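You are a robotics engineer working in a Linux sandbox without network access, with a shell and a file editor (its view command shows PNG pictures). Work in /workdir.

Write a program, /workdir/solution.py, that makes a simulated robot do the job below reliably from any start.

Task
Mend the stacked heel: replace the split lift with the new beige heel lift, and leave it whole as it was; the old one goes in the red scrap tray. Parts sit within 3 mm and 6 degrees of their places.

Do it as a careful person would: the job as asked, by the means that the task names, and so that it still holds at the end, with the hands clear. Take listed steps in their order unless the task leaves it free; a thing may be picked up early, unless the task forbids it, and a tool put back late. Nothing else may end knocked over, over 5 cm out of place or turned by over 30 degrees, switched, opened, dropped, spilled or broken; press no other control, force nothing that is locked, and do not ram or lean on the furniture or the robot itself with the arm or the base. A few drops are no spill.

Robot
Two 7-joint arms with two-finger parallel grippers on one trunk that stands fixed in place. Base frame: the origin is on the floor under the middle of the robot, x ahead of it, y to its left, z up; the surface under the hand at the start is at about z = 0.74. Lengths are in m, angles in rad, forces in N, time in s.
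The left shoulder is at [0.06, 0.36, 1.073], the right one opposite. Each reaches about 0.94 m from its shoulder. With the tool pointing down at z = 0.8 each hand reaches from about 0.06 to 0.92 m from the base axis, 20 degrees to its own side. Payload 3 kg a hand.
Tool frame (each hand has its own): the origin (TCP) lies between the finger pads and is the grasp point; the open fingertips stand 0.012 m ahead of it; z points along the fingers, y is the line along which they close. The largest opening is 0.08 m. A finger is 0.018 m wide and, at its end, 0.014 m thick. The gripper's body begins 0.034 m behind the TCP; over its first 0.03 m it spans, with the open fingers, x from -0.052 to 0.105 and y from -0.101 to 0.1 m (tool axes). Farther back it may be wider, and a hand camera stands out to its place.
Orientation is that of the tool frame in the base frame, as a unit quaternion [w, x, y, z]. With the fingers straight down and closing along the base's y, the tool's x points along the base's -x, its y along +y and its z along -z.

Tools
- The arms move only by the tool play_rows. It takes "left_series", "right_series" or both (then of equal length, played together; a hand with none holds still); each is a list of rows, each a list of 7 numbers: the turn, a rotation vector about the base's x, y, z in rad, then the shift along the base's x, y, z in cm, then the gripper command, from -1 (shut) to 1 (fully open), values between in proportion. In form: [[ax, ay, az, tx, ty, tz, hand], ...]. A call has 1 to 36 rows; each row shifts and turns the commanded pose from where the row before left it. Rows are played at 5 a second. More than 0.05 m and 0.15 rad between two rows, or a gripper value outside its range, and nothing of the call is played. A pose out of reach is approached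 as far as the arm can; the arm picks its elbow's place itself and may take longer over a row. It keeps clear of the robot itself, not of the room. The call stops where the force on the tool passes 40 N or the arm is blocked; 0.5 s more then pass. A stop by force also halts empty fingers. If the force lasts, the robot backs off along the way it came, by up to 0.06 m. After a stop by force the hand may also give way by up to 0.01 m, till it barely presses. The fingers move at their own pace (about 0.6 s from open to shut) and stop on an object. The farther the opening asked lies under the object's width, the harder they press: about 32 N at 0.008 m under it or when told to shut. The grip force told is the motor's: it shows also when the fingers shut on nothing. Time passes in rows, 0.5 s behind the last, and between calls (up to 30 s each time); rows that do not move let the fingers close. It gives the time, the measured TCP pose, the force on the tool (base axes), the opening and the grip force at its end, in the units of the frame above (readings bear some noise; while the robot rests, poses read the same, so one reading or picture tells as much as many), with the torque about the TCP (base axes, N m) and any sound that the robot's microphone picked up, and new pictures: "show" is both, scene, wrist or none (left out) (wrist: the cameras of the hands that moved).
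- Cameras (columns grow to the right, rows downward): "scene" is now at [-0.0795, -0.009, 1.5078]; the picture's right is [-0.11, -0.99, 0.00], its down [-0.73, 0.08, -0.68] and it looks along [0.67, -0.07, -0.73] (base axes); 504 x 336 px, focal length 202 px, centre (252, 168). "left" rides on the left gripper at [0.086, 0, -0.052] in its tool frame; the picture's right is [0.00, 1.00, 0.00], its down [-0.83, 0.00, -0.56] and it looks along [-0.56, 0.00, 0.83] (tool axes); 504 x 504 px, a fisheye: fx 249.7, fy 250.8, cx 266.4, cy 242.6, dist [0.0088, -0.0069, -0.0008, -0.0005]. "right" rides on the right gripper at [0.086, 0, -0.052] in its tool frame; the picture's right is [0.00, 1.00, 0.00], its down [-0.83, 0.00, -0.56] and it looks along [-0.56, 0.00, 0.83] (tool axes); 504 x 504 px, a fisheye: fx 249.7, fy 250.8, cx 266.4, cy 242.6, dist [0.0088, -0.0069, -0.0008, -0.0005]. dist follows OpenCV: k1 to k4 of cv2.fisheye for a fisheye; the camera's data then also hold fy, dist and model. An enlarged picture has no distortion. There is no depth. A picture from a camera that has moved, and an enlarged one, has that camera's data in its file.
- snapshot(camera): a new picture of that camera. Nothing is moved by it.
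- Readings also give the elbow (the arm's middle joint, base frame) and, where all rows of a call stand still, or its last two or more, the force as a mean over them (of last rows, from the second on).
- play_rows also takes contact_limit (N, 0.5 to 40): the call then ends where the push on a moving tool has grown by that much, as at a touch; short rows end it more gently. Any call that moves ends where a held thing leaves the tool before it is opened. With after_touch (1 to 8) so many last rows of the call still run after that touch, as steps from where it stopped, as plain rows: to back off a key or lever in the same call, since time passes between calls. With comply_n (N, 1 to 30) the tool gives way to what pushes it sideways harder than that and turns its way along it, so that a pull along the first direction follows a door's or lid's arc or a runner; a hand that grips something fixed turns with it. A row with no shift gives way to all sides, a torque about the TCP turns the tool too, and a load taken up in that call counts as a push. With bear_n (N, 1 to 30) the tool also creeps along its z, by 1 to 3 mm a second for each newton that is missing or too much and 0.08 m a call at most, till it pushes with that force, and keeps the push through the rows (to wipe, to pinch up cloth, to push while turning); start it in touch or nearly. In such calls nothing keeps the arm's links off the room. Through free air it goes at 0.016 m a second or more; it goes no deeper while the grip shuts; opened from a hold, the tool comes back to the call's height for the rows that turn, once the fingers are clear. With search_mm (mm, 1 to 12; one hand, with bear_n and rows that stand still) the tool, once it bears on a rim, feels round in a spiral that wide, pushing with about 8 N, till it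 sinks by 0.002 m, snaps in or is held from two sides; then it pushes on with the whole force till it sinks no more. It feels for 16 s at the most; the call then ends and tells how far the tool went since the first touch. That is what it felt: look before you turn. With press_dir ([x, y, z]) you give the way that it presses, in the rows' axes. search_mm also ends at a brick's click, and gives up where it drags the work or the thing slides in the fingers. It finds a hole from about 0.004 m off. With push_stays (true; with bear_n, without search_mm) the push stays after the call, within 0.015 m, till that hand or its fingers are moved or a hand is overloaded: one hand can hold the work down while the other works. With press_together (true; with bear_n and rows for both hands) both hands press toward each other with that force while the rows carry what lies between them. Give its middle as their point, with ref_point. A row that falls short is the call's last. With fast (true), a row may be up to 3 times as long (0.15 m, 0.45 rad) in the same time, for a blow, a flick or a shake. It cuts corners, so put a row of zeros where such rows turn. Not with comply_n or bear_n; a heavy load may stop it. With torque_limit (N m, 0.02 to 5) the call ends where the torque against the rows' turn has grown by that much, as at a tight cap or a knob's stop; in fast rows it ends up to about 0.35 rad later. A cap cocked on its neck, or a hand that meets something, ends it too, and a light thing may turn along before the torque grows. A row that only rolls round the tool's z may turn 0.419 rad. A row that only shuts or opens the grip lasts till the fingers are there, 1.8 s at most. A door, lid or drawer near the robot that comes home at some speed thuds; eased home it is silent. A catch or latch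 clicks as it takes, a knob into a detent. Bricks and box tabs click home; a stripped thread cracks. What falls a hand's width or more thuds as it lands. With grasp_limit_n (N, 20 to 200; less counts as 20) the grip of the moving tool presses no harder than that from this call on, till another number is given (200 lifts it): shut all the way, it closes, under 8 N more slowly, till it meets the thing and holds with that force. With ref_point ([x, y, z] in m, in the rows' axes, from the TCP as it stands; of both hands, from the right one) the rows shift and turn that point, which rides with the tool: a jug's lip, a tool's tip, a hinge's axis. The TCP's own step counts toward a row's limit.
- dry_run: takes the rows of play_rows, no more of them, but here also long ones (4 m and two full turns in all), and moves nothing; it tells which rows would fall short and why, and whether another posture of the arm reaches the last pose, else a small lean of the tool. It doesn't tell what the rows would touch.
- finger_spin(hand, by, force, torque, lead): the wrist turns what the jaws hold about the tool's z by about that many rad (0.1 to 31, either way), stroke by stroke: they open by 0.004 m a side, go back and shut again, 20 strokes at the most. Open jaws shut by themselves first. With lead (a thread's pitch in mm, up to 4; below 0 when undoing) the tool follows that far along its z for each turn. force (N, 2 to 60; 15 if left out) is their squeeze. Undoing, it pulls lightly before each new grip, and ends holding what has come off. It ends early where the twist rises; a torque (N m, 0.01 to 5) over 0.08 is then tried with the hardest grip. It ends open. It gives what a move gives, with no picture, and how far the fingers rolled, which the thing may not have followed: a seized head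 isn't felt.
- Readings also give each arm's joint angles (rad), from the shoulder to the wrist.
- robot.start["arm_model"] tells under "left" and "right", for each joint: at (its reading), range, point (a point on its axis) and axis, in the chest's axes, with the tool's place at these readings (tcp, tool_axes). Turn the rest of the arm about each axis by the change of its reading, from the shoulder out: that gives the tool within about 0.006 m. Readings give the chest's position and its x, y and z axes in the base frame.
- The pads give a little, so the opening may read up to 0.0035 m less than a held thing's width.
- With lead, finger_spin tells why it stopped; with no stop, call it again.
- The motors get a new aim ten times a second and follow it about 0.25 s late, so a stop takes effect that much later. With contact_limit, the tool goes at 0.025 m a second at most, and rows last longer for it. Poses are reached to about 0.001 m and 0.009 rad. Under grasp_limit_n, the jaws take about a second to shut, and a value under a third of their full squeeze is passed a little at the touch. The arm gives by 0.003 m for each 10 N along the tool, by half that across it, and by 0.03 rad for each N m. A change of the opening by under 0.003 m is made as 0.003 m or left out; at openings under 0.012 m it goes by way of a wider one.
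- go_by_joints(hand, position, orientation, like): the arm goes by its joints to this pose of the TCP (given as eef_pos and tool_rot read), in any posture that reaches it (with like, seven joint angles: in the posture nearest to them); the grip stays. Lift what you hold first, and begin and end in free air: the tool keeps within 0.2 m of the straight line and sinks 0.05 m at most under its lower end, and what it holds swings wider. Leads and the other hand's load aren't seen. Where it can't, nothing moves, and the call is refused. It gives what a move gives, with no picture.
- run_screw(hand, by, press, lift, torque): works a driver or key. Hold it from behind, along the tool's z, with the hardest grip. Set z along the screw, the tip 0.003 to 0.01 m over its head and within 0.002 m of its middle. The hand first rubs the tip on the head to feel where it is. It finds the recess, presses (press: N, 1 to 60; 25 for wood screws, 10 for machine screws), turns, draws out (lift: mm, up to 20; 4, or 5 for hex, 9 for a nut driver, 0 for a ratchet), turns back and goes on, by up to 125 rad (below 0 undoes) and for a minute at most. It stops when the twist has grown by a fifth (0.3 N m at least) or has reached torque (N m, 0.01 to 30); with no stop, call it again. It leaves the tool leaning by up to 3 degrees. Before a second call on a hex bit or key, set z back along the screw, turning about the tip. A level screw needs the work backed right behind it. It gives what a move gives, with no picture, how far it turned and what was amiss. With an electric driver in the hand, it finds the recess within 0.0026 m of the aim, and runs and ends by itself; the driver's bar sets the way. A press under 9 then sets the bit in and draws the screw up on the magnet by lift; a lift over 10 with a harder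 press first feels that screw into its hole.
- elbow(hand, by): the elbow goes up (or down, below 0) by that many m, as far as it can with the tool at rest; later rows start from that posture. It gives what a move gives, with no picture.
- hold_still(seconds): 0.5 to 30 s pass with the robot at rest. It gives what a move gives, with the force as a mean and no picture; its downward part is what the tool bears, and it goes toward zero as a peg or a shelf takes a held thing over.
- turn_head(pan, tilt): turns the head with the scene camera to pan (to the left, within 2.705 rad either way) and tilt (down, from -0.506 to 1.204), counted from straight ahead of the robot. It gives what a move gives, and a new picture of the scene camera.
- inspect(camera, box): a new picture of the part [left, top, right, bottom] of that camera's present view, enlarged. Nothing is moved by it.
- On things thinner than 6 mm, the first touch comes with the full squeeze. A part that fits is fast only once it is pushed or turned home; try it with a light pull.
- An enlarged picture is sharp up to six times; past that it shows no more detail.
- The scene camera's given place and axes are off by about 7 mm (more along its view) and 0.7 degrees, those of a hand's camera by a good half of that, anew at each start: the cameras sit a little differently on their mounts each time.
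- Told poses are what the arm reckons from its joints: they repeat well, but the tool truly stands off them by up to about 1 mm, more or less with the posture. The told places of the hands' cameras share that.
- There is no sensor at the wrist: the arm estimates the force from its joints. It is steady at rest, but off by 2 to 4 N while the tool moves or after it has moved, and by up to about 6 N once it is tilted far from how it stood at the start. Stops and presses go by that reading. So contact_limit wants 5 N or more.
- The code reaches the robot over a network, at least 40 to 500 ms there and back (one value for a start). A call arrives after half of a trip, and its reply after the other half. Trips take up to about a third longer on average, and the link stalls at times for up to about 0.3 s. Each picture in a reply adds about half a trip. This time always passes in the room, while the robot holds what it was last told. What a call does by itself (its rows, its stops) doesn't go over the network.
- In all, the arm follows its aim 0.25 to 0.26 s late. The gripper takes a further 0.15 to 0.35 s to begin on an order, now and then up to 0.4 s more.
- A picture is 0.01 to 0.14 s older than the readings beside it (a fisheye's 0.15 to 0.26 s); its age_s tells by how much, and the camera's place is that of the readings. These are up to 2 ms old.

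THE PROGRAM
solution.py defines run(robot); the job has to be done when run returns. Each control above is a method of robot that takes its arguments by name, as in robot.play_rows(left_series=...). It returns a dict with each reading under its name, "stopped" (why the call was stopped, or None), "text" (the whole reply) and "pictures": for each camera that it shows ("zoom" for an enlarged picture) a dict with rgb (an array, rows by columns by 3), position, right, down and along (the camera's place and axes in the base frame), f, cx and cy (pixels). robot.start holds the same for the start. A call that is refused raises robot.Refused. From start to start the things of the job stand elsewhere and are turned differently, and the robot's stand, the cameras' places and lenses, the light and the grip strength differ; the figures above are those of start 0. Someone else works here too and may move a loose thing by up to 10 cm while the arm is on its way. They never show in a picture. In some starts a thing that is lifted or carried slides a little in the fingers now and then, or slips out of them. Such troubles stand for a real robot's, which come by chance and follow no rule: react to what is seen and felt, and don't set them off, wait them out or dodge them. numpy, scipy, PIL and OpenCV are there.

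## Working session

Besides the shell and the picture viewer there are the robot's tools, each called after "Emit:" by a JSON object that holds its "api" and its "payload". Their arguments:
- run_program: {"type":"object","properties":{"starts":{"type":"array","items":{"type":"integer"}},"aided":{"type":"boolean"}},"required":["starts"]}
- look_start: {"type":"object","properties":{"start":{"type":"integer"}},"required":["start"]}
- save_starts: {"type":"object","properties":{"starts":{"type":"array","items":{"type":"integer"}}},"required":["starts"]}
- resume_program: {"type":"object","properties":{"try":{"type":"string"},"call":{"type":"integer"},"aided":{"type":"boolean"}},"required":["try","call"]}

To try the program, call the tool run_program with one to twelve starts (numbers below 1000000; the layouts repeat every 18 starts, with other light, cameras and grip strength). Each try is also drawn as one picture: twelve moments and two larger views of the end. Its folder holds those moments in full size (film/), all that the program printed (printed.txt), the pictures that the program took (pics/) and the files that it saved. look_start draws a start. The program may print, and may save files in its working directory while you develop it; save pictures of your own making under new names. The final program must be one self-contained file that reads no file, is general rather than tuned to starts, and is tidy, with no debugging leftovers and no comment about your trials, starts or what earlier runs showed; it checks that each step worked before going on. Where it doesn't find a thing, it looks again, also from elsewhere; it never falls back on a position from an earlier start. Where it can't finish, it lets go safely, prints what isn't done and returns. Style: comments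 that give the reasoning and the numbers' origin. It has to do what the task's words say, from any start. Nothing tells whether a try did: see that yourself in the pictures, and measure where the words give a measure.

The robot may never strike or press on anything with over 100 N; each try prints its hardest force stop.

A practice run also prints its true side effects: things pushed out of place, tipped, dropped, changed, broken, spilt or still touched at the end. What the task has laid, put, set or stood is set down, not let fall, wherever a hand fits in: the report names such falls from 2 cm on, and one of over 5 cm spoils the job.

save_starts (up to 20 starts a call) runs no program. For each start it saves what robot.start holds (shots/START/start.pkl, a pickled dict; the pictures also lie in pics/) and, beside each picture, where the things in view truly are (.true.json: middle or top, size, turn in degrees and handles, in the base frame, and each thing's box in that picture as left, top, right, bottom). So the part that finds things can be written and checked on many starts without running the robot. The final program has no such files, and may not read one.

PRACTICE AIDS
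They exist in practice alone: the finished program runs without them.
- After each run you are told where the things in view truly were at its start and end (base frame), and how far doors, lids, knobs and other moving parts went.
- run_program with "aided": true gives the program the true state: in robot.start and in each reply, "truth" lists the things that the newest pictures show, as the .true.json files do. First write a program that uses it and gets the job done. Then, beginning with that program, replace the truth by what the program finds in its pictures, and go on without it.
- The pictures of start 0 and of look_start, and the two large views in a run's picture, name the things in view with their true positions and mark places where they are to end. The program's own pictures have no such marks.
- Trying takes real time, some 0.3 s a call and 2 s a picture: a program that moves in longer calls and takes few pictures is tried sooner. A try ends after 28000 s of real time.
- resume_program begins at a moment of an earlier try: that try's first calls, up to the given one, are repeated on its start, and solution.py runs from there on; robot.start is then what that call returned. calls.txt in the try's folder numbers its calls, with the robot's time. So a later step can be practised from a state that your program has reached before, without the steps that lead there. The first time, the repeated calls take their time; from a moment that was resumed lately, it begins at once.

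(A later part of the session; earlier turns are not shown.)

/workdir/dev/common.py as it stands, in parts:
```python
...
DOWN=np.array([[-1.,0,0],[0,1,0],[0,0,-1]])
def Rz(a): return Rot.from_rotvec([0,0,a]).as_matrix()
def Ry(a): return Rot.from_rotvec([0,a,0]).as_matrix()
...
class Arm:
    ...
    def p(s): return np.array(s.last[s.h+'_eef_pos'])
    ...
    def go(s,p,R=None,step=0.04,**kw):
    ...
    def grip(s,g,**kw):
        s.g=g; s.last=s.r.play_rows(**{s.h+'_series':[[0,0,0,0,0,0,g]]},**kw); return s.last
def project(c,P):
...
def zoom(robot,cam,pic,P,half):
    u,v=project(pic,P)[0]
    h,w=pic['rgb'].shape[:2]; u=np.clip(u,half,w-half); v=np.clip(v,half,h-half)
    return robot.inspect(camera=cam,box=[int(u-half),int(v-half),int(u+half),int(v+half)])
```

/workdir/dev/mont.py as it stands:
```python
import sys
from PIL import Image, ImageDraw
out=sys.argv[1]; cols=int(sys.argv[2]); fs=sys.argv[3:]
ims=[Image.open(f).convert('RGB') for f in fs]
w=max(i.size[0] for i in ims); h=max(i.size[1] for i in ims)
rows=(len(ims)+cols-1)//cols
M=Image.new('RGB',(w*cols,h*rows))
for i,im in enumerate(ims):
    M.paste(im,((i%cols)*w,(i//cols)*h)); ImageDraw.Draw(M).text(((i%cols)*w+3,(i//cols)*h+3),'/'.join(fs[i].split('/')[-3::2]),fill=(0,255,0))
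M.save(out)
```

View /tmp/a.png

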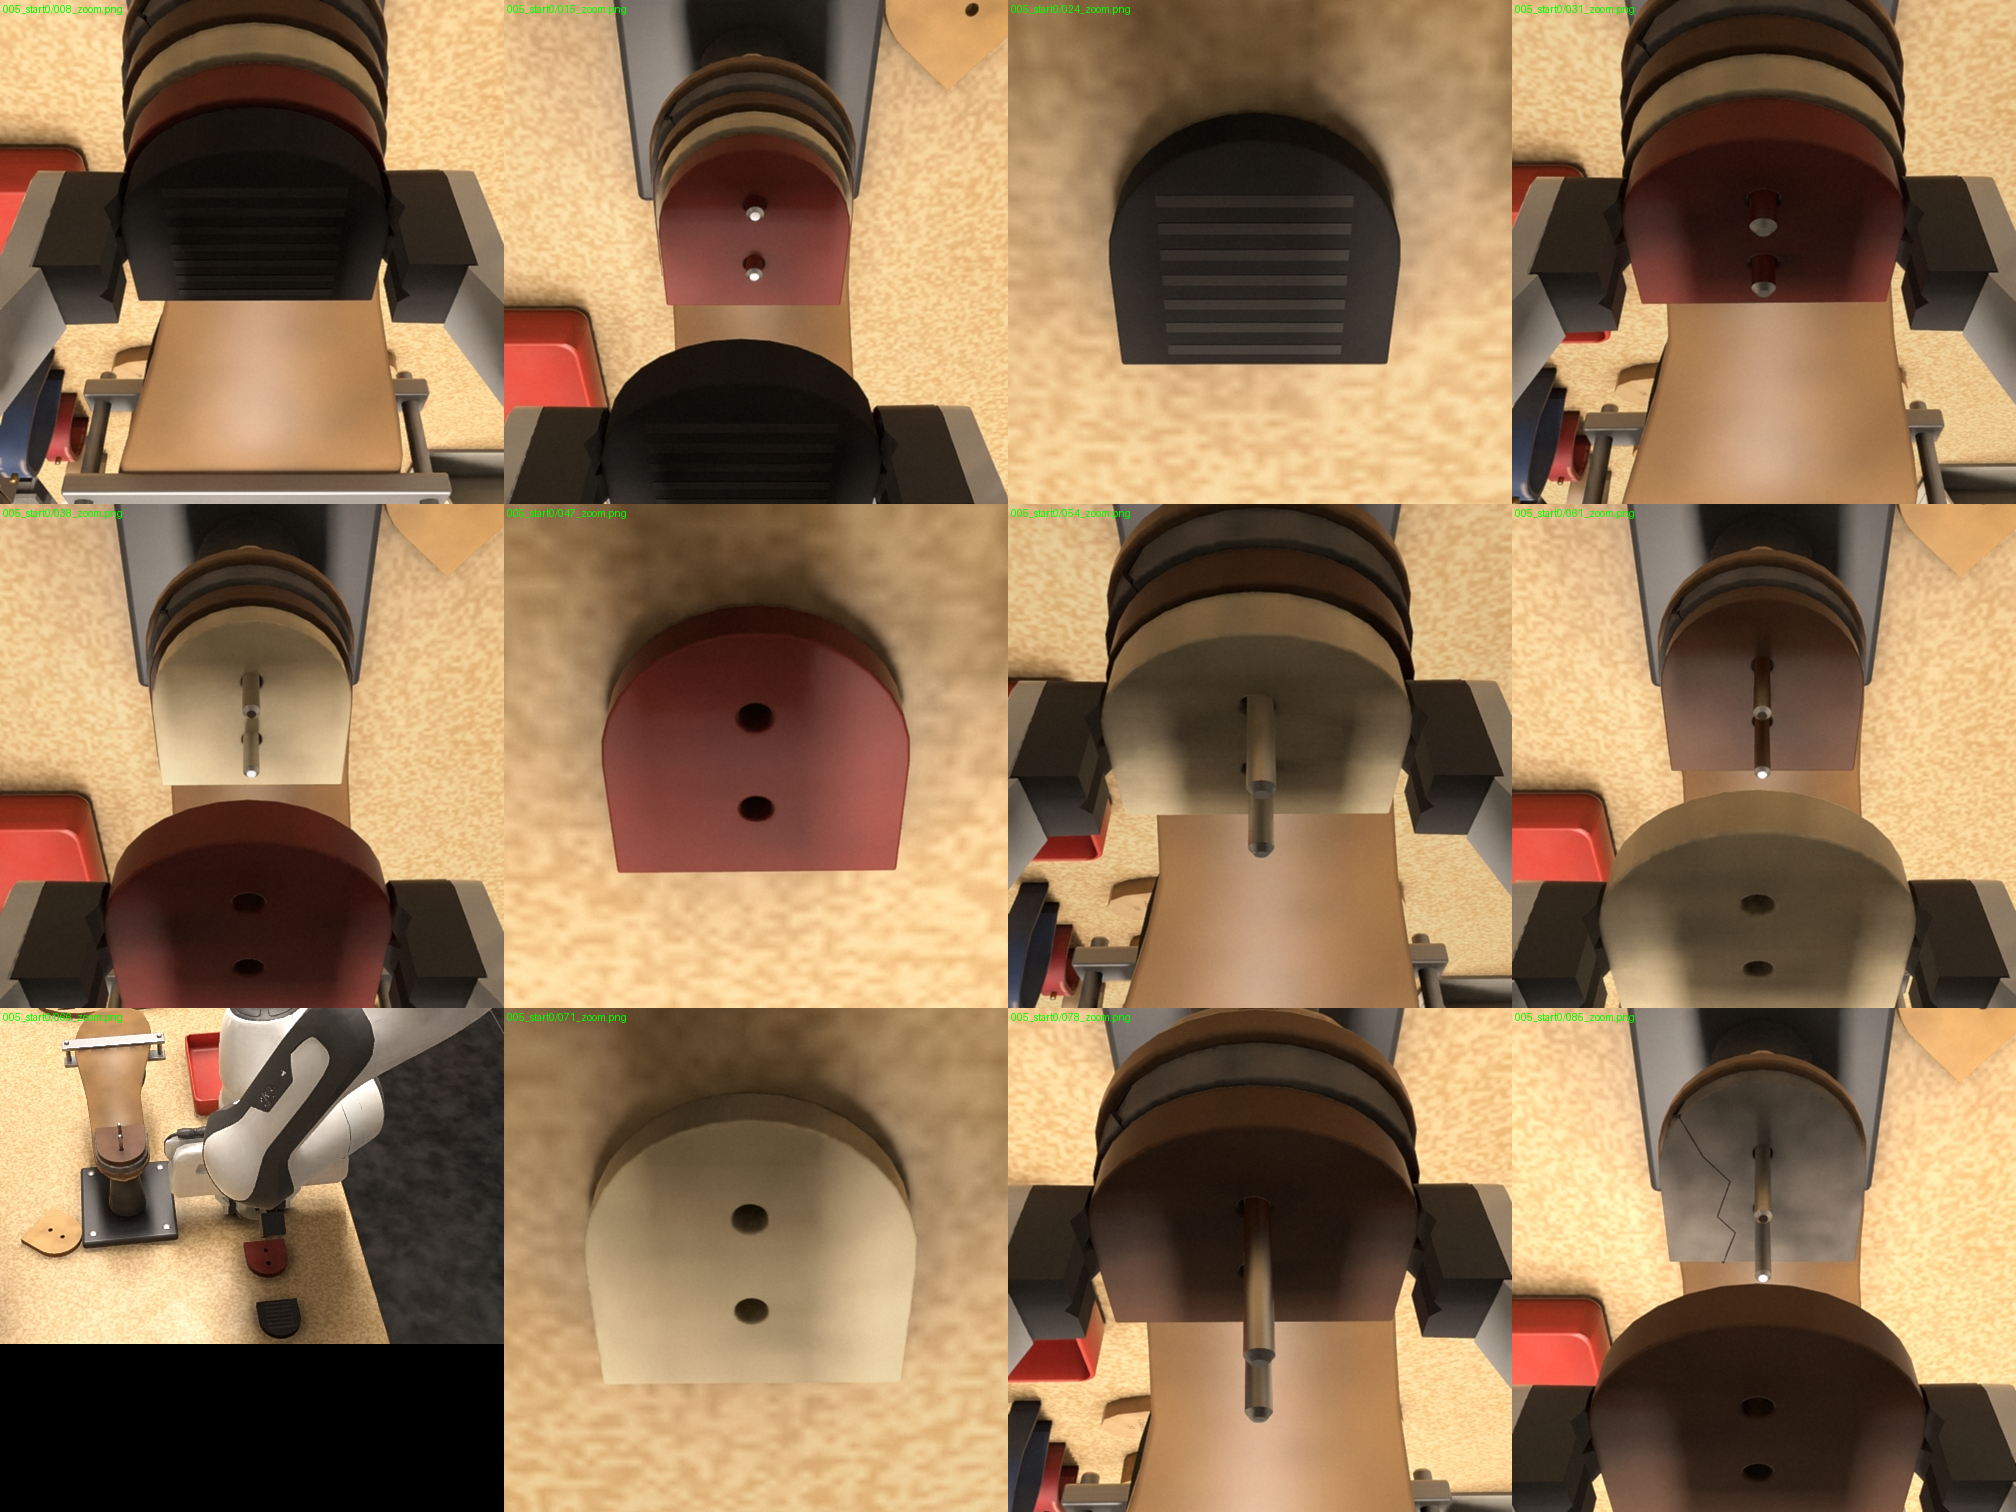

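View /tmp/b.png

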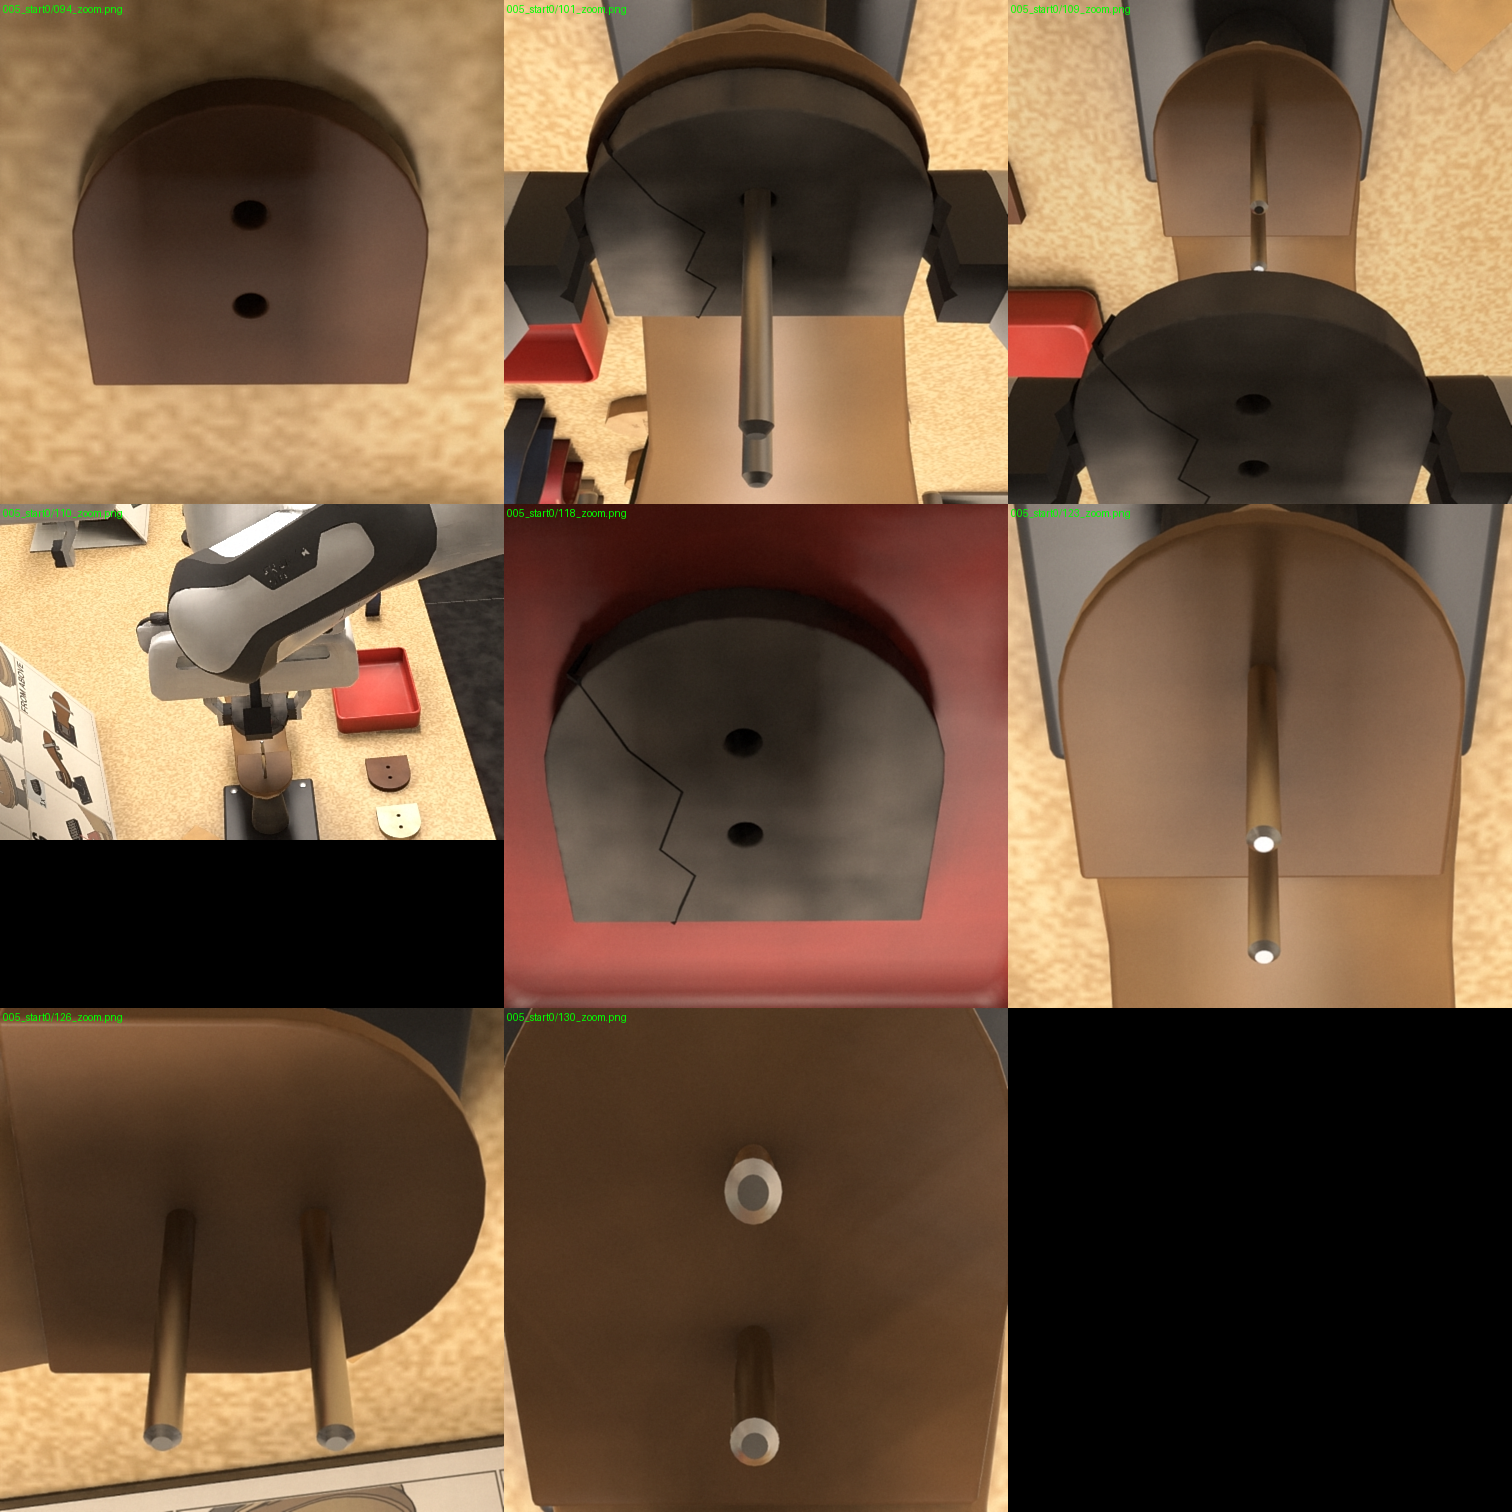

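```bash
cd /workdir; cat dev/common.py > solution.py; cat >> solution.py <<'EOF'
def look(robot,P,half=80,cam='right'):
    r=robot.snapshot(camera=cam); pic=r['pictures'][cam]
    r=zoom(robot,cam,pic,P,half)
    return r
def run(robot):
    l=Arm(robot,'left'); l.go([0.35,0.55,1.2],DOWN)
    a=Arm(robot,'right')
    cam=robot.start['pictures']['scene']
    P=np.array([0.40,0.02,1.08]); v=P-cam['position']; v/=np.linalg.norm(v)
    z=np.array([0,1.,0]); z-=v*(z@v); z/=np.linalg.norm(z)
    x=-v; y=np.cross(z,x)
    R1=np.stack([x,y,z],1)
    a.go(P,R1); print(a.p,a.R,a.last['right_joint angles'])
    zoom(robot,'scene',cam,P-0.07*z,50)
    a.grip(-1); a.grip(-1)
    zoom(robot,'scene',cam,P-0.04*z,30)
    a.grip(1)
    a.go(P,R1@Rz(np.pi/2)); print(a.p,a.R,a.last['right_joint angles'])
    zoom(robot,'scene',cam,P-0.07*z,50)
    a.go([0.5,-0.15,1.05],DOWN)
    a.go([0.66,-0.15,0.90],Rz(np.pi/2)@Ry(-0.6)@DOWN); print(a.p,a.R,a.last['right_joint angles'])
    a.go([0.66,-0.15,0.85])
    look(robot,[0.68,0.02,0.81],150)
    a.go([0.66,-0.15,1.0])
    a.go([0.70,0.02,1.08],DOWN)
    look(robot,[0.68,0.02,0.81],120)
    a.go([0.36,0.26,1.08],DOWN)
    look(robot,[0.57,0.3,0.87],160)
    print(a.last['right_joint angles'])
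    r=zoom(robot,'scene',cam,[0.57,0.3,0.87],70)
EOF
```

```text
(no output)
```

Emit:
{"api": "run_program", "payload": {"starts": [0], "aided": true}}

```text
start 0: the program ran to its end; ended at 35 s after 22 calls; force stops 0; side effects: none; picture: runs/006_start0/film.png
truly, at the start (base frame, m): heel lift middle [0.542, 0.104, 0.744], turned 50.0 degrees; heel lift middle [0.57, 0.02, 0.852], turned 0.0 degrees; heel lift middle [0.57, 0.02, 0.86], turned 0.0 degrees; heel lift middle [0.57, 0.02, 0.868], turned 0.0 degrees; rubber top piece middle [0.57, 0.02, 0.876], turned 0.0 degrees; split lift middle [0.57, 0.02, 0.844], turned 0.0 degrees; red scrap tray top [0.79, -0.13, 0.744], turned 0.0 degrees; heel leaflet middle [0.574, 0.298, 0.873], turned 11.0 degrees; scrap tray middle [0.79, -0.13, 0.755], turned 0.0 degrees
truly, at the end (base frame, m): heel lift middle [0.542, 0.104, 0.744], turned 50.0 degrees; heel lift middle [0.57, 0.02, 0.852], turned 0.0 degrees; heel lift middle [0.57, 0.02, 0.86], turned 0.0 degrees; heel lift middle [0.57, 0.02, 0.868], turned 0.0 degrees; rubber top piece middle [0.57, 0.02, 0.876], turned 0.0 degrees; split lift middle [0.57, 0.02, 0.844], turned 0.0 degrees; red scrap tray top [0.79, -0.13, 0.744], turned 0.0 degrees; heel leaflet middle [0.574, 0.298, 0.873], turned 11.0 degrees
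[0.3997 0.0208 1.0805] [[-0.74603063  0.66515262 -0.03178494]
 [-0.04486909 -0.00258722  0.99898953]
 [ 0.66439827  0.74670295  0.03177493]] [0.503, -0.133, 0.017, 2.608, 1.986, 1.306, -0.241]
[0.4004 0.0206 1.0791] [[ 0.66794399  0.74339808 -0.0347868 ]
 [ 0.00137035  0.04551452  0.99896274]
 [ 0.74421029 -0.66729883  0.02938243]] [0.524, -0.129, -0.003, 2.606, 1.979, 1.306, 1.332]
[ 0.6603 -0.1494  0.8989] [[ 0.         -1.          0.        ]
 [-0.82350293  0.          0.56731202]
 [-0.56731202  0.         -0.82350293]] [0.208, 0.464, 0.026, 1.943, 0.867, 0.794, -1.986]
[1.239, 0.449, -0.152, 1.431, 0.07, 1.265, 1.077]
```

```bash
cd /workdir; ls runs/006_start0/pics/*zoom*.png; cat > dev/util.py <<'EOF'
import json, numpy as np, cv2, sys
sys.path.insert(0,'/workdir/dev')
from common import project
def load(f):
    f=f.replace('.png','').replace('.json','')
    c=json.load(open(f+'.json'))
    for k in ['position','right','down','along','dist']:
        if k in c: c[k]=np.array(c[k])
    c['rgb']=cv2.imread(f+'.png')[:,:,::-1].copy()
    return c
def rect(c,O,U,V,ur,vr,res,grid=0.02):
    us=np.arange(ur[0],ur[1],res); vs=np.arange(vr[1],vr[0],-res)
    P=np.array(O)+us[None,:,None]*np.array(U)+vs[:,None,None]*np.array(V)
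    uv=project(c,P.reshape(-1,3)).reshape(len(vs),len(us),2).astype(np.float32)-0.5
    im=cv2.remap(c['rgb'],uv[...,0],uv[...,1],cv2.INTER_CUBIC)
    if grid:
        ov=im.copy()
        for u in np.arange(np.ceil(ur[0]/grid)*grid,ur[1],grid):
            x=int(round((u-ur[0])/res)); cv2.line(ov,(x,0),(x,len(vs)),(0,255,255),1); cv2.putText(im,'%d'%round(u*1000),(x+1,10),0,0.35,(0,255,0)); cv2.putText(ov,'%d'%round(u*1000),(x+1,10),0,0.35,(0,255,0))
        for v in np.arange(np.ceil(vr[0]/grid)*grid,vr[1],grid):
            y=int(round((vr[1]-v)/res)); cv2.line(ov,(0,y),(len(us),y),(0,255,255),1); cv2.putText(im,'%d'%round(v*1000),(1,y-1),0,0.35,(0,255,0)); cv2.putText(ov,'%d'%round(v*1000),(1,y-1),0,0.35,(0,255,0))
        im=cv2.addWeighted(im,0.7,ov,0.3,0)
    return im
def save(f,im): cv2.imwrite(f,im[:,:,::-1])
EOF
python3 - <<'EOF'
import sys,glob; sys.path.insert(0,'dev')
from util import *
fs=sorted(glob.glob('runs/006_start0/pics/*zoom.png'))
c=[load(f) for f in fs]
P=[0.4,0.0207,1.08]
z=np.array([-0.0318,0.999,0.0318]); y=np.array([0.665,-0.0026,0.7467])
a=rect(c[0],P,z,y,(-0.18,0.03),(-0.11,0.13),0.0005)
b=rect(c[1],P,z,y,(-0.08,0.025),(-0.06,0.06),0.00025,0.01)
d=rect(c[2],P,z,y,(-0.18,0.03),(-0.11,0.13),0.0005)
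top=np.hstack([a[:480],b[:480],d[:480]])
e=rect(c[3],[0.57,0.02,0.74],[1,0,0],[0,0,1],(-0.08,0.28),(-0.03,0.16),0.00057)
f=rect(c[4],[0.57,0.02,0.83],[1,0,0],[0,1,0],(-0.08,0.28),(-0.095,0.095),0.00057)
bot=np.hstack([e[:333],f[:333]])
w=min(top.shape[1],bot.shape[1])
save('/tmp/a.png',np.vstack([top[:,:w],bot[:,:w]]))
EOF
python3 dev/mont.py /tmp/b.png 2 $(ls runs/006_start0/pics/*zoom*.png | tail -n 2)
```

```text
runs/006_start0/pics/004_zoom.png
runs/006_start0/pics/007_zoom.png
runs/006_start0/pics/011_zoom.png
runs/006_start0/pics/017_zoom.png
runs/006_start0/pics/022_zoom.png
runs/006_start0/pics/026_zoom.png
runs/006_start0/pics/027_zoom.png
```

View /tmp/a.png

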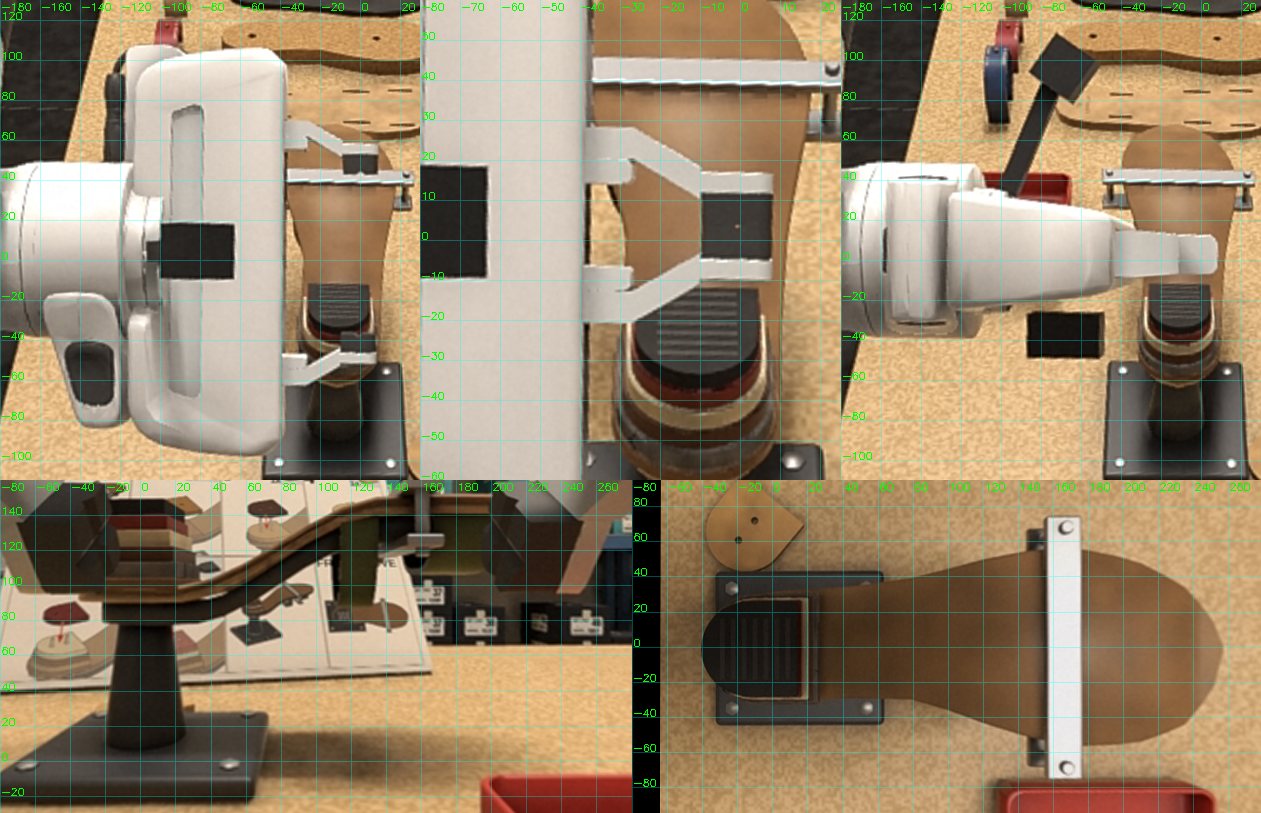

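View /tmp/b.png

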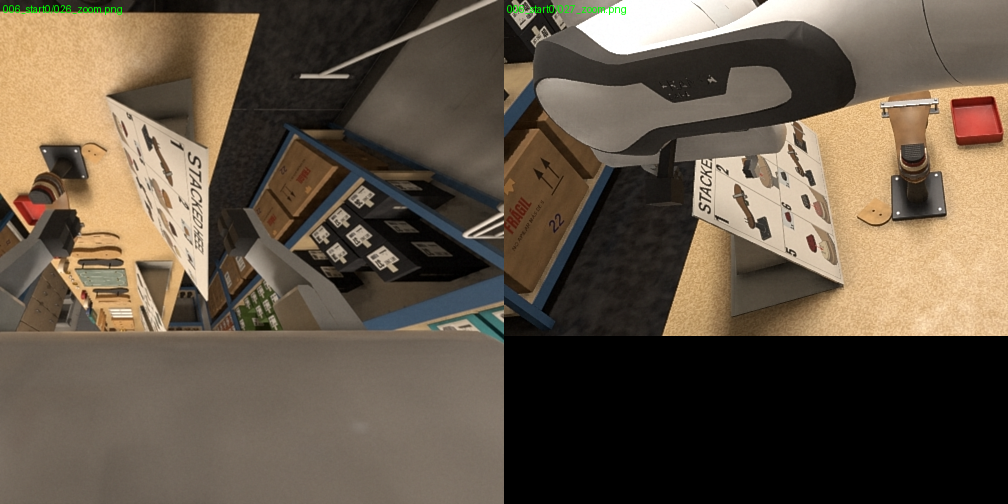

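```bash
cd /workdir; python3 - <<'EOF'
import sys,glob; sys.path.insert(0,'dev')
from util import *
R='runs/005_start0/pics/'
L=[('024',(0.3996,-0.13,0.748)),('047',(0.48,-0.13,0.748)),('071',(0.5595,-0.1305,0.748)),('094',(0.64,-0.13,0.748)),('118',(0.791,-0.131,0.752)),('123',(0.57,0.02,0.84))]
ims=[rect(load(R+n+'_zoom.png'),P,[1,0,0],[0,1,0],(-0.036,0.036),(-0.036,0.036),0.00016,0.01)[:450,:450] for n,P in L]
save('/tmp/a.png',np.vstack([np.hstack(ims[:3]),np.hstack(ims[3:])]))
rows=[]
for s in range(18):
    c=load(f'shots/{s}/pics/000_right.png')
    im=c['rgb'][290:480,40:490].copy(); cv2.line(im,(226,0),(226,190),(0,255,0)); cv2.line(im,(0,50),(450,50),(0,255,0))
    rows.append(cv2.resize(im,None,fx=0.8,fy=0.8,interpolation=cv2.INTER_AREA))
save('/tmp/b.png',np.vstack([np.hstack(rows[i*3:i*3+3]) for i in range(6)]))
EOF
```

```text
(no output)
```

View /tmp/a.png

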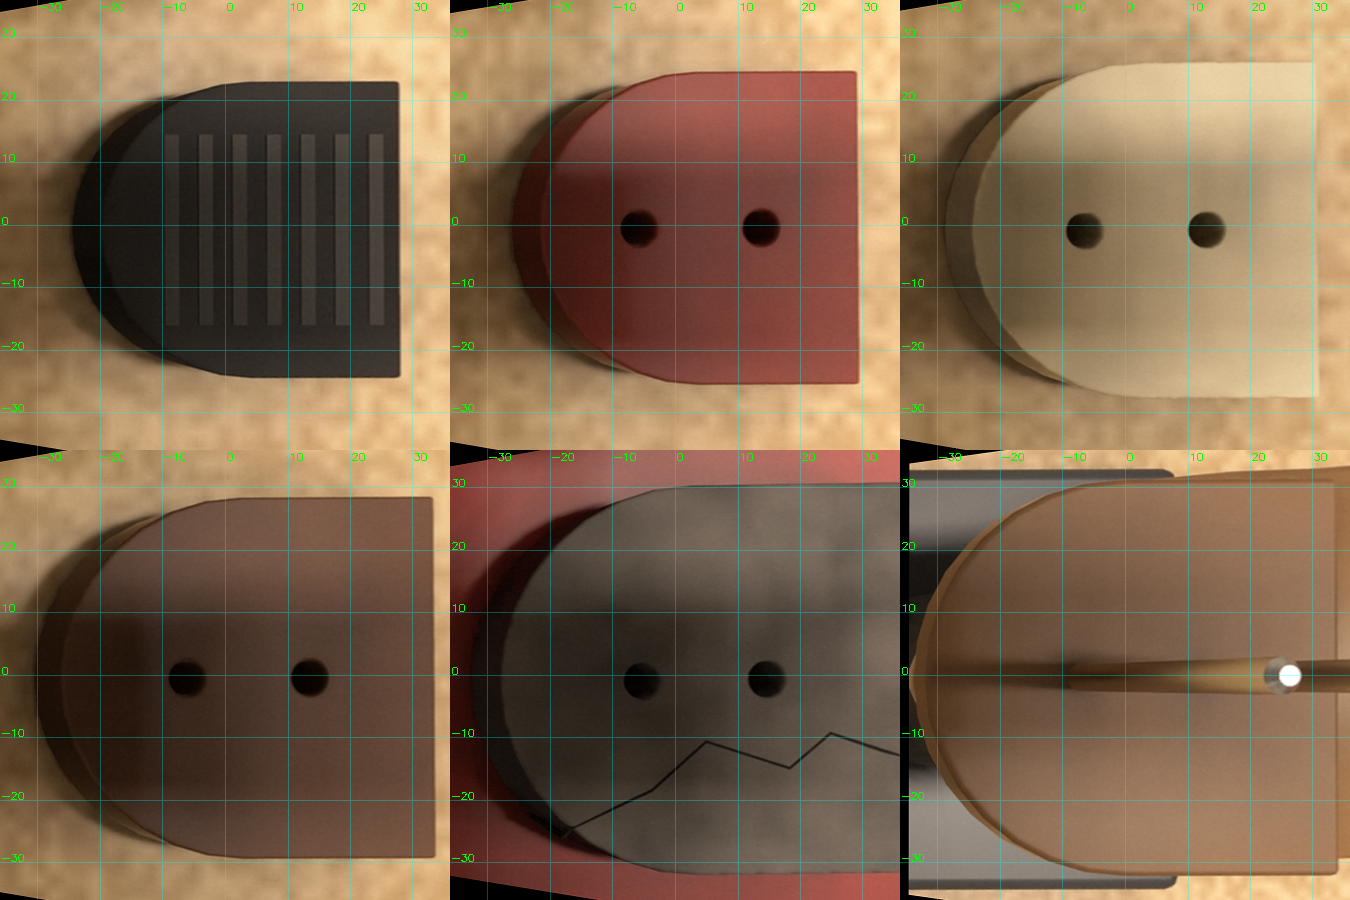

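View /tmp/b.png

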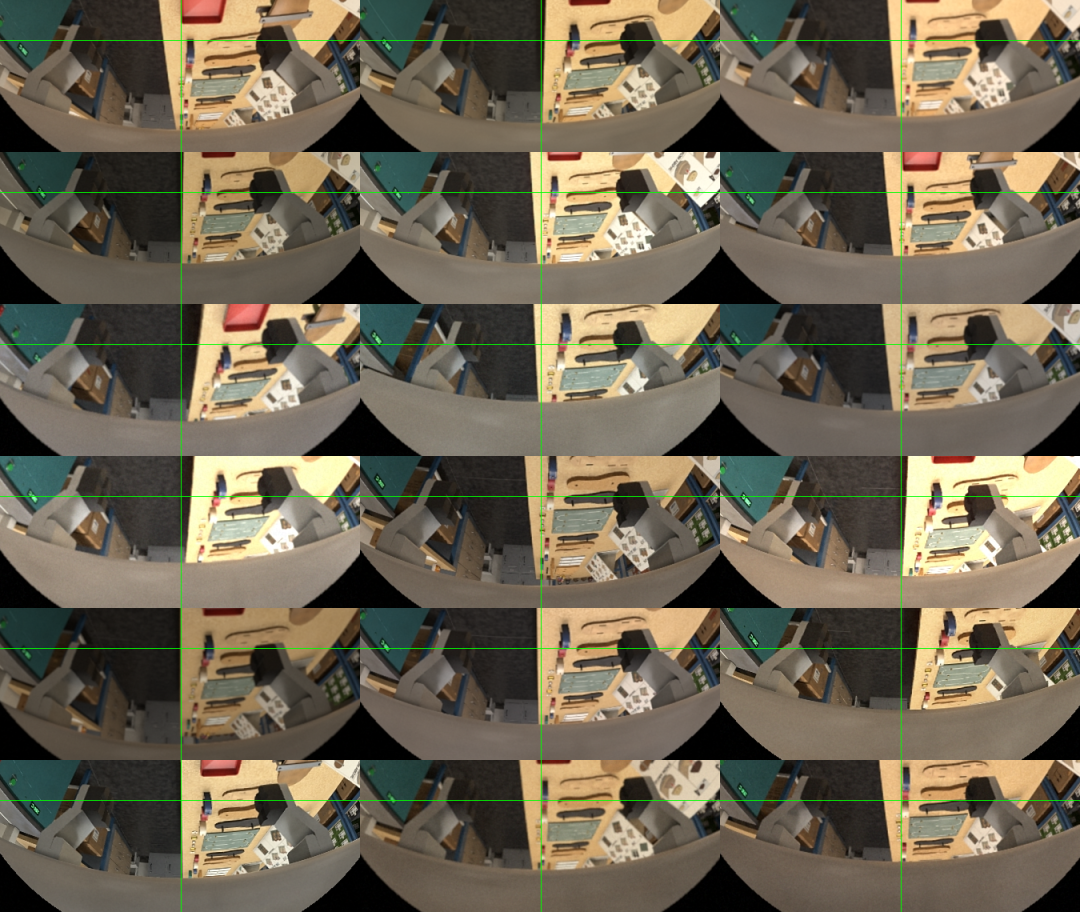

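```bash
cd /workdir; python3 - <<'EOF'
import sys,glob,json; sys.path.insert(0,'dev')
from util import *
ims=[]
for s in range(18):
    c=load(f'shots/{s}/pics/000_right.png')
    T=json.load(open(f'shots/{s}/pics/000_right.true.json'))['things']+json.load(open(f'shots/{s}/pics/000_scene.true.json'))['things']
    P=[t['centre'] for t in T if t['name']=='heel lift' and t['centre'][2]<0.8][0]
    im=rect(c,[P[0],P[1],0.748],[1,0,0],[0,1,0],(-0.09,0.09),(-0.09,0.09),0.0008,0)[:225,:225].copy()
    cv2.putText(im,str(s),(2,14),0,0.5,(0,0,255)); ims.append(im)
save('/tmp/a.png',np.vstack([np.hstack(ims[i*6:i*6+6]) for i in range(3)]))
EOF
```

```text
(no output)
```

View /tmp/a.png

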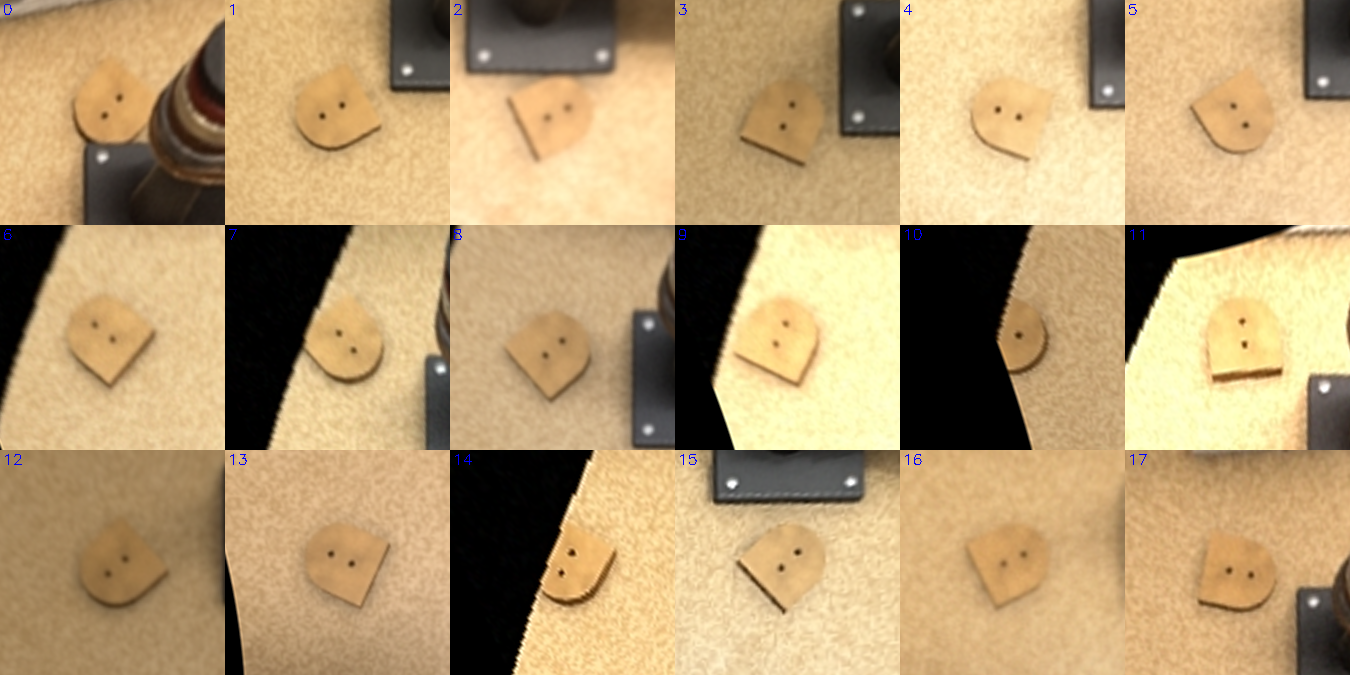

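```bash
cd /workdir; cat dev/common.py > solution.py; cat >> solution.py <<'EOF'
def rep(a,tag):
    l=a.last; h=a.h
    print(tag,'t',l['t'],'p',l[h+'_eef_pos'],'F',l[h+'_force'],'w',l[h+'_width'],(l['stopped'] or '')[:150])
class W: truth=[]
def mount(a):
    pass
def look(robot,a,P,size,tag):
    # predicted camera from the nominal mount
    R=a.R; c=dict(robot.start['pictures']['right'])
    c['position']=a.p+R@np.array([0.086,0,-0.052]); c['right']=R@np.array([0,1.,0]); c['down']=R@np.array([-0.8256,0,-0.5643]); c['along']=R@np.array([-0.5643,0,0.8256])
    half=size/np.linalg.norm(np.array(P)-c['position'])*250
    r=zoom(robot,'right',c,P,min(half,240))
    W.truth=r['truth'] if isinstance(r['truth'],list) else r['truth']['things']
    z=r['pictures']['zoom']
    import pickle; W.n=getattr(W,'n',0)+1
    pickle.dump(dict(pic=z,tag=tag,truth=W.truth,P=P,p=a.p,R=a.R,w=a.last['right_width'],t=r.get('t')),open('look%02d.pkl'%W.n,'wb'))
    return r
def survey(robot,a,tag):
    r=robot.snapshot(camera='right'); W.truth=r['truth']
    import pickle; W.n=getattr(W,'n',0)+1
    pickle.dump(dict(pic=r['pictures']['right'],tag=tag,truth=W.truth,p=a.p,R=a.R,w=a.last['right_width']),open('look%02d.pkl'%W.n,'wb'))
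    print(tag,[(t['name'][:6],t.get('centre'),t['yaw'],t.get('tilt')) for t in W.truth if t['name'] in('heel lift','split lift','rubber top piece','scrap tray','heel leaflet') and not (t.get('centre')[2]>0.83 and 'leaf' not in t['name'])])
SIZES={'top':0.044,'red':0.047,'cream':0.051,'brown':0.055,'new':0.059,'split':0.059}
def find(name):
    for t in W.truth:
        if name=='top': ok=t['name']=='rubber top piece'
        elif name=='split': ok=t['name']=='split lift'
        else: ok=t['name']=='heel lift' and abs(t['size'][0]-SIZES[name])<0.0015
        if ok: return np.array(t['centre']),np.radians(t['yaw']),t['tilt']
def fine(a,p,R,n=2):
    a.go(p,R)
    for k in range(n):
        if np.linalg.norm(a.p-p)>0.0003: a.go(p,R)
class Lost(Exception): pass
def chk(a,tag):
    if a.last['right_width']<0.03 or (a.last['stopped'] and 'force' not in a.last['stopped']):
        rep(a,'LOST '+tag); raise Lost()
def run(robot):
    try: job(robot)
    except Lost:
        a=W.a; a.grip(1); a.go([a.p[0],a.p[1],1.0]); a.go([0.46,-0.06,1.10],DOWN); survey(robot,a,'afterloss')
def job(robot):
    l=Arm(robot,'left'); l.go([l.p[0],l.p[1],1.2],DOWN); l.go([0.35,0.55,1.2],DOWN)
    a=W.a=Arm(robot,'right')
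    a.go([0.46,-0.06,1.10],DOWN); survey(robot,a,'survey')
    H=find('top')[0][:2]; N=find('new')
    tray=[t for t in W.truth if t['name']=='scrap tray'][0]['centre']
    top=np.array([*H,0.88])
    a.go([H[0]+0.02,H[1],0.98],DOWN); look(robot,a,top-[0,0,0.015],0.06,'far')
    for y in (1.4,-0.9,0):
        a.go([*H,0.91],Rz(y)@DOWN); look(robot,a,top-[0,0,0.012],0.045,'near')
    a.grip(-1); a.go([*H,0.897],DOWN)
    a.go([*H,0.887],DOWN,step=0.001,contact_limit=6); rep(a,'touch')
    a.go([*H,0.91],DOWN)
    a.grip(0.8)
    parks={}
    spots=[H+np.array(d) for d in [(-0.24,-0.17),(-0.16,-0.17),(-0.08,-0.17),(0,-0.17),(0.08,-0.17)]]
    spots=[s for s in spots if np.linalg.norm(s-N[0][:2])>0.085]
    while len(spots)<4: spots.append(H+np.array([-0.24,-0.05+0.11*(3-len(spots))]))
    for i,(nm,zb) in enumerate(zip(['top','red','cream','brown','split'],[0.872,0.864,0.856,0.848,0.840])):
        a.go([*H,0.91],DOWN); chk0=a.last['stopped']
        fine(a,[*H,zb+0.0135],DOWN)
        look(robot,a,[*H,zb+0.004],0.04,'pre '+nm)
        a.grip(-1); rep(a,'closed '+nm)
        if i==0:
            for k in range(12):
                z=a.p[2]; a.last=robot.play_rows(right_series=[[0,0,0,0,0,0.1,-1]]*1+[[0,0,0,0,0,0,-1]]*2); print('   pull',a.last['right_eef_pos'][2],a.last['right_force'])
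                if a.p[2]>zb+0.0135+0.004: break
        a.go([*H,0.905],DOWN,step=0.005); chk(a,'lift '+nm)
        if nm!='split':
            s=spots[i]; parks[nm]=s
            a.go([*s,0.905],DOWN); chk(a,'carry '+nm)
            a.go([*s,0.759],DOWN); chk(a,'lower '+nm)
            a.go([*s,0.75],DOWN,step=0.001,contact_limit=6); rep(a,'set '+nm); chk(a,'set')
            a.grip(0.8); a.go([*s,0.905],DOWN)
        else:
            a.go([*H,0.93],DOWN); chk(a,'l2')
            survey(robot,a,'beforetray')
            tr=[t for t in W.truth if t['name']=='scrap tray']; tray=tr[0]['centre'] if tr else tray
            s=np.array(tray[:2])-[0.005,0.01]
            R=Ry(-0.17)@Rz(np.pi/2)@DOWN
            a.go([H[0],H[1]-0.15,0.93],R); chk(a,'carry split')
            a.go([*s,0.83],R); chk(a,'carry split'); look(robot,a,[*s,0.76],0.12,'tray')
            print(robot.dry_run(right_series=[[0,0,0,10,0,-5,-1]]))
            a.go([*s,0.772],R); a.go([*s,0.755],R,step=0.0015,contact_limit=6); rep(a,'set split'); print(a.last['right_joint angles'])
            a.grip(0.62); a.go([s[0]-0.02,s[1],0.85],R); a.go([H[0],H[1]-0.15,0.95],DOWN); a.grip(0.9)
    for nm,zb in zip(['new','brown','cream','red','top'],[0.840,0.848,0.856,0.864,0.872]):
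        if nm=='new':
            a.go([0.46,-0.06,1.10],DOWN); survey(robot,a,'survey2')
            for tries in range(2):
                c,yaw,_=find(nm); d=c[:2]-H
                if yaw<-1.9: yaw+=2*np.pi
                opts=[(yaw+k*np.pi/2,k) for k in (0,2,-2,1,-1,3,-3) if -1.2<yaw+k*np.pi/2<3.9]
                def clear(y):
                    q=Rz(-y)[:2,:2]@(-d)
                    db=np.hypot(max(abs(q[0])-0.033,0),max(abs(q[1])-0.103,0)); dc=np.hypot(max(-0.11-q[0],q[0]-0.053,0),max(abs(q[1])-0.018,0))
                    return min(db,dc)-0.036
                good=[o for o in opts if clear(o[0])>0.004] or [max(opts,key=lambda o:clear(o[0]))]
                y,k=good[0]; print('grasp',y,k,clear(y))
                a.go([*c[:2],0.95],Rz(y/2)@DOWN); a.go([*c[:2],0.95],Rz(y)@DOWN); look(robot,a,c,0.09,'high new')
                c2=find(nm)
                if c2 is not None and np.linalg.norm(c2[0]-c)>0.002: print('MOVED',c,c2)
                a.go([*c[:2],0.80],Rz(y)@DOWN); look(robot,a,c,0.055,'low new')
                c2=find(nm)
                if c2 is None or np.linalg.norm(c2[0]-c)>0.002: print('MOVED',c,c2); raise Lost()
                fine(a,[*c[:2],0.7535],Rz(y)@DOWN); a.grip(-1); rep(a,'closed new')
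                a.go([*c[:2],0.92],Rz(y)@DOWN); chk(a,'lift new')
                if k==0: a.go(a.p,Rz(y/2)@DOWN); chk(a,'turn'); break
                s=H+[-0.2,0.0]; y2=k*np.pi/2
                if y2<-1.2: y2+=2*np.pi
                if y2>3.9: y2=3.3
                a.go([*s,0.92],Rz((y+y2)/2)@DOWN); a.go([*s,0.92],Rz(y2)@DOWN); chk(a,'carry')
                a.go([*s,0.759]); chk(a,'lower'); a.go([*s,0.75],step=0.001,contact_limit=6); a.grip(0.9); a.go([*s,0.92]); a.go(a.p,Rz(y2/2)@DOWN); a.go(a.p,DOWN); look(robot,a,[*s,0.748],0.09,'high new')
        else:
            s=parks[nm]
            a.go([*s,0.905],DOWN); a.go([*s,0.80],DOWN); look(robot,a,[*s,0.748],0.055,'low '+nm)
            c=find(nm)
            if c is None or np.linalg.norm(c[0][:2]-s)>0.004: print('MOVED',nm,s,c); raise Lost()
            fine(a,[*c[0][:2],0.7535],Rz(c[1])@DOWN); a.grip(-1); rep(a,'closed '+nm)
            a.go([*s,0.905],DOWN); chk(a,'lift '+nm)
        a.go([*H,0.905],DOWN); chk(a,'carry '+nm)
        fine(a,[*H,0.897],DOWN); look(robot,a,a.p-[0,0,0.009],0.04,'held '+nm)
        c=find(nm); print('  held',c,a.p)
        off=a.p-c[0]; 
        if np.abs(off[:2]).max()<0.0015: off[:2]=0
        T=H+off[:2]
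        fine(a,[*T,0.8935+off[2]-0.0095],DOWN)
        a.go([*T,zb+0.0105+off[2]-0.0095],DOWN,step=0.0015,contact_limit=7); rep(a,'inserted '+nm)
        if nm=='top':
            for k in range(12):
                a.last=robot.play_rows(right_series=[[0,0,0,0,0,-0.1,-1]]*1+[[0,0,0,0,0,0,-1]]*2); print('   push',a.last['right_eef_pos'][2],a.last['right_force'],a.last['text'].split('\n')[-1][:80] if 'sound' in a.last['text'] else '')
                if a.last['right_force'][2]>33 or a.last['stopped']: break
        elif a.p[2]>zb+0.017:
            a.last=robot.play_rows(right_series=[[0,0,0,0,0,0,-1]]*2,bear_n=8,search_mm=4); rep(a,'search'); print(a.last['text'][-300:])
            a.go([*a.p[:2],zb+0.0105],DOWN,step=0.0015,contact_limit=7); rep(a,'inserted '+nm)
        a.grip(0.8); a.go([*H,0.91],DOWN)
        look(robot,a,[*H,zb],0.045,'after '+nm); print('  after',find(nm))
EOF
```

```text
(no output)
```

Emit:
{"api": "run_program", "payload": {"starts": [1], "aided": true}}

```text
start 1: the program crashed; ended at 8 s after 4 calls; force stops 0; side effects: none; picture: runs/007_start1/film.png
truly, at the start (base frame, m): heel lift middle [0.474, -0.152, 0.744], turned 30.0 degrees; heel lift middle [0.57, -0.08, 0.852], turned 0.0 degrees; heel lift middle [0.57, -0.08, 0.86], turned 0.0 degrees; heel lift middle [0.57, -0.08, 0.868], turned 0.0 degrees; rubber top piece middle [0.57, -0.08, 0.876], turned 0.0 degrees; split lift middle [0.57, -0.08, 0.844], turned 0.0 degrees; red scrap tray top [0.79, -0.23, 0.744], turned 0.0 degrees; heel leaflet middle [0.586, 0.127, 0.873], turned -10.0 degrees; scrap tray middle [0.79, -0.23, 0.755], turned 0.0 degrees
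truly, at the end (base frame, m): heel lift middle [0.474, -0.152, 0.744], turned 30.0 degrees; heel lift middle [0.57, -0.08, 0.852], turned 0.0 degrees; heel lift middle [0.57, -0.08, 0.86], turned 0.0 degrees; heel lift middle [0.57, -0.08, 0.868], turned 0.0 degrees; rubber top piece middle [0.57, -0.08, 0.876], turned 0.0 degrees; split lift middle [0.57, -0.08, 0.844], turned 0.0 degrees; red scrap tray top [0.79, -0.23, 0.744], turned 0.0 degrees; heel leaflet middle [0.586, 0.127, 0.873], turned -10.0 degrees
survey [('heel l', [0.474, -0.152, 0.744], 30.0, 0), ('heel l', [0.586, 0.127, 0.873], -10.0, 0)]
Traceback (most recent call last):
  File "solution.py", line 78, in run
    try: job(robot)
         ~~~^^^^^^^
  File "solution.py", line 86, in job
    tray=[t for t in W.truth if t['name']=='scrap tray'][0]['centre']
         ~~~~~~~~~~~~~~~~~~~~~~~~~~~~~~~~~~~~~~~~~~~~~~~^^^
IndexError: list index out of range
```

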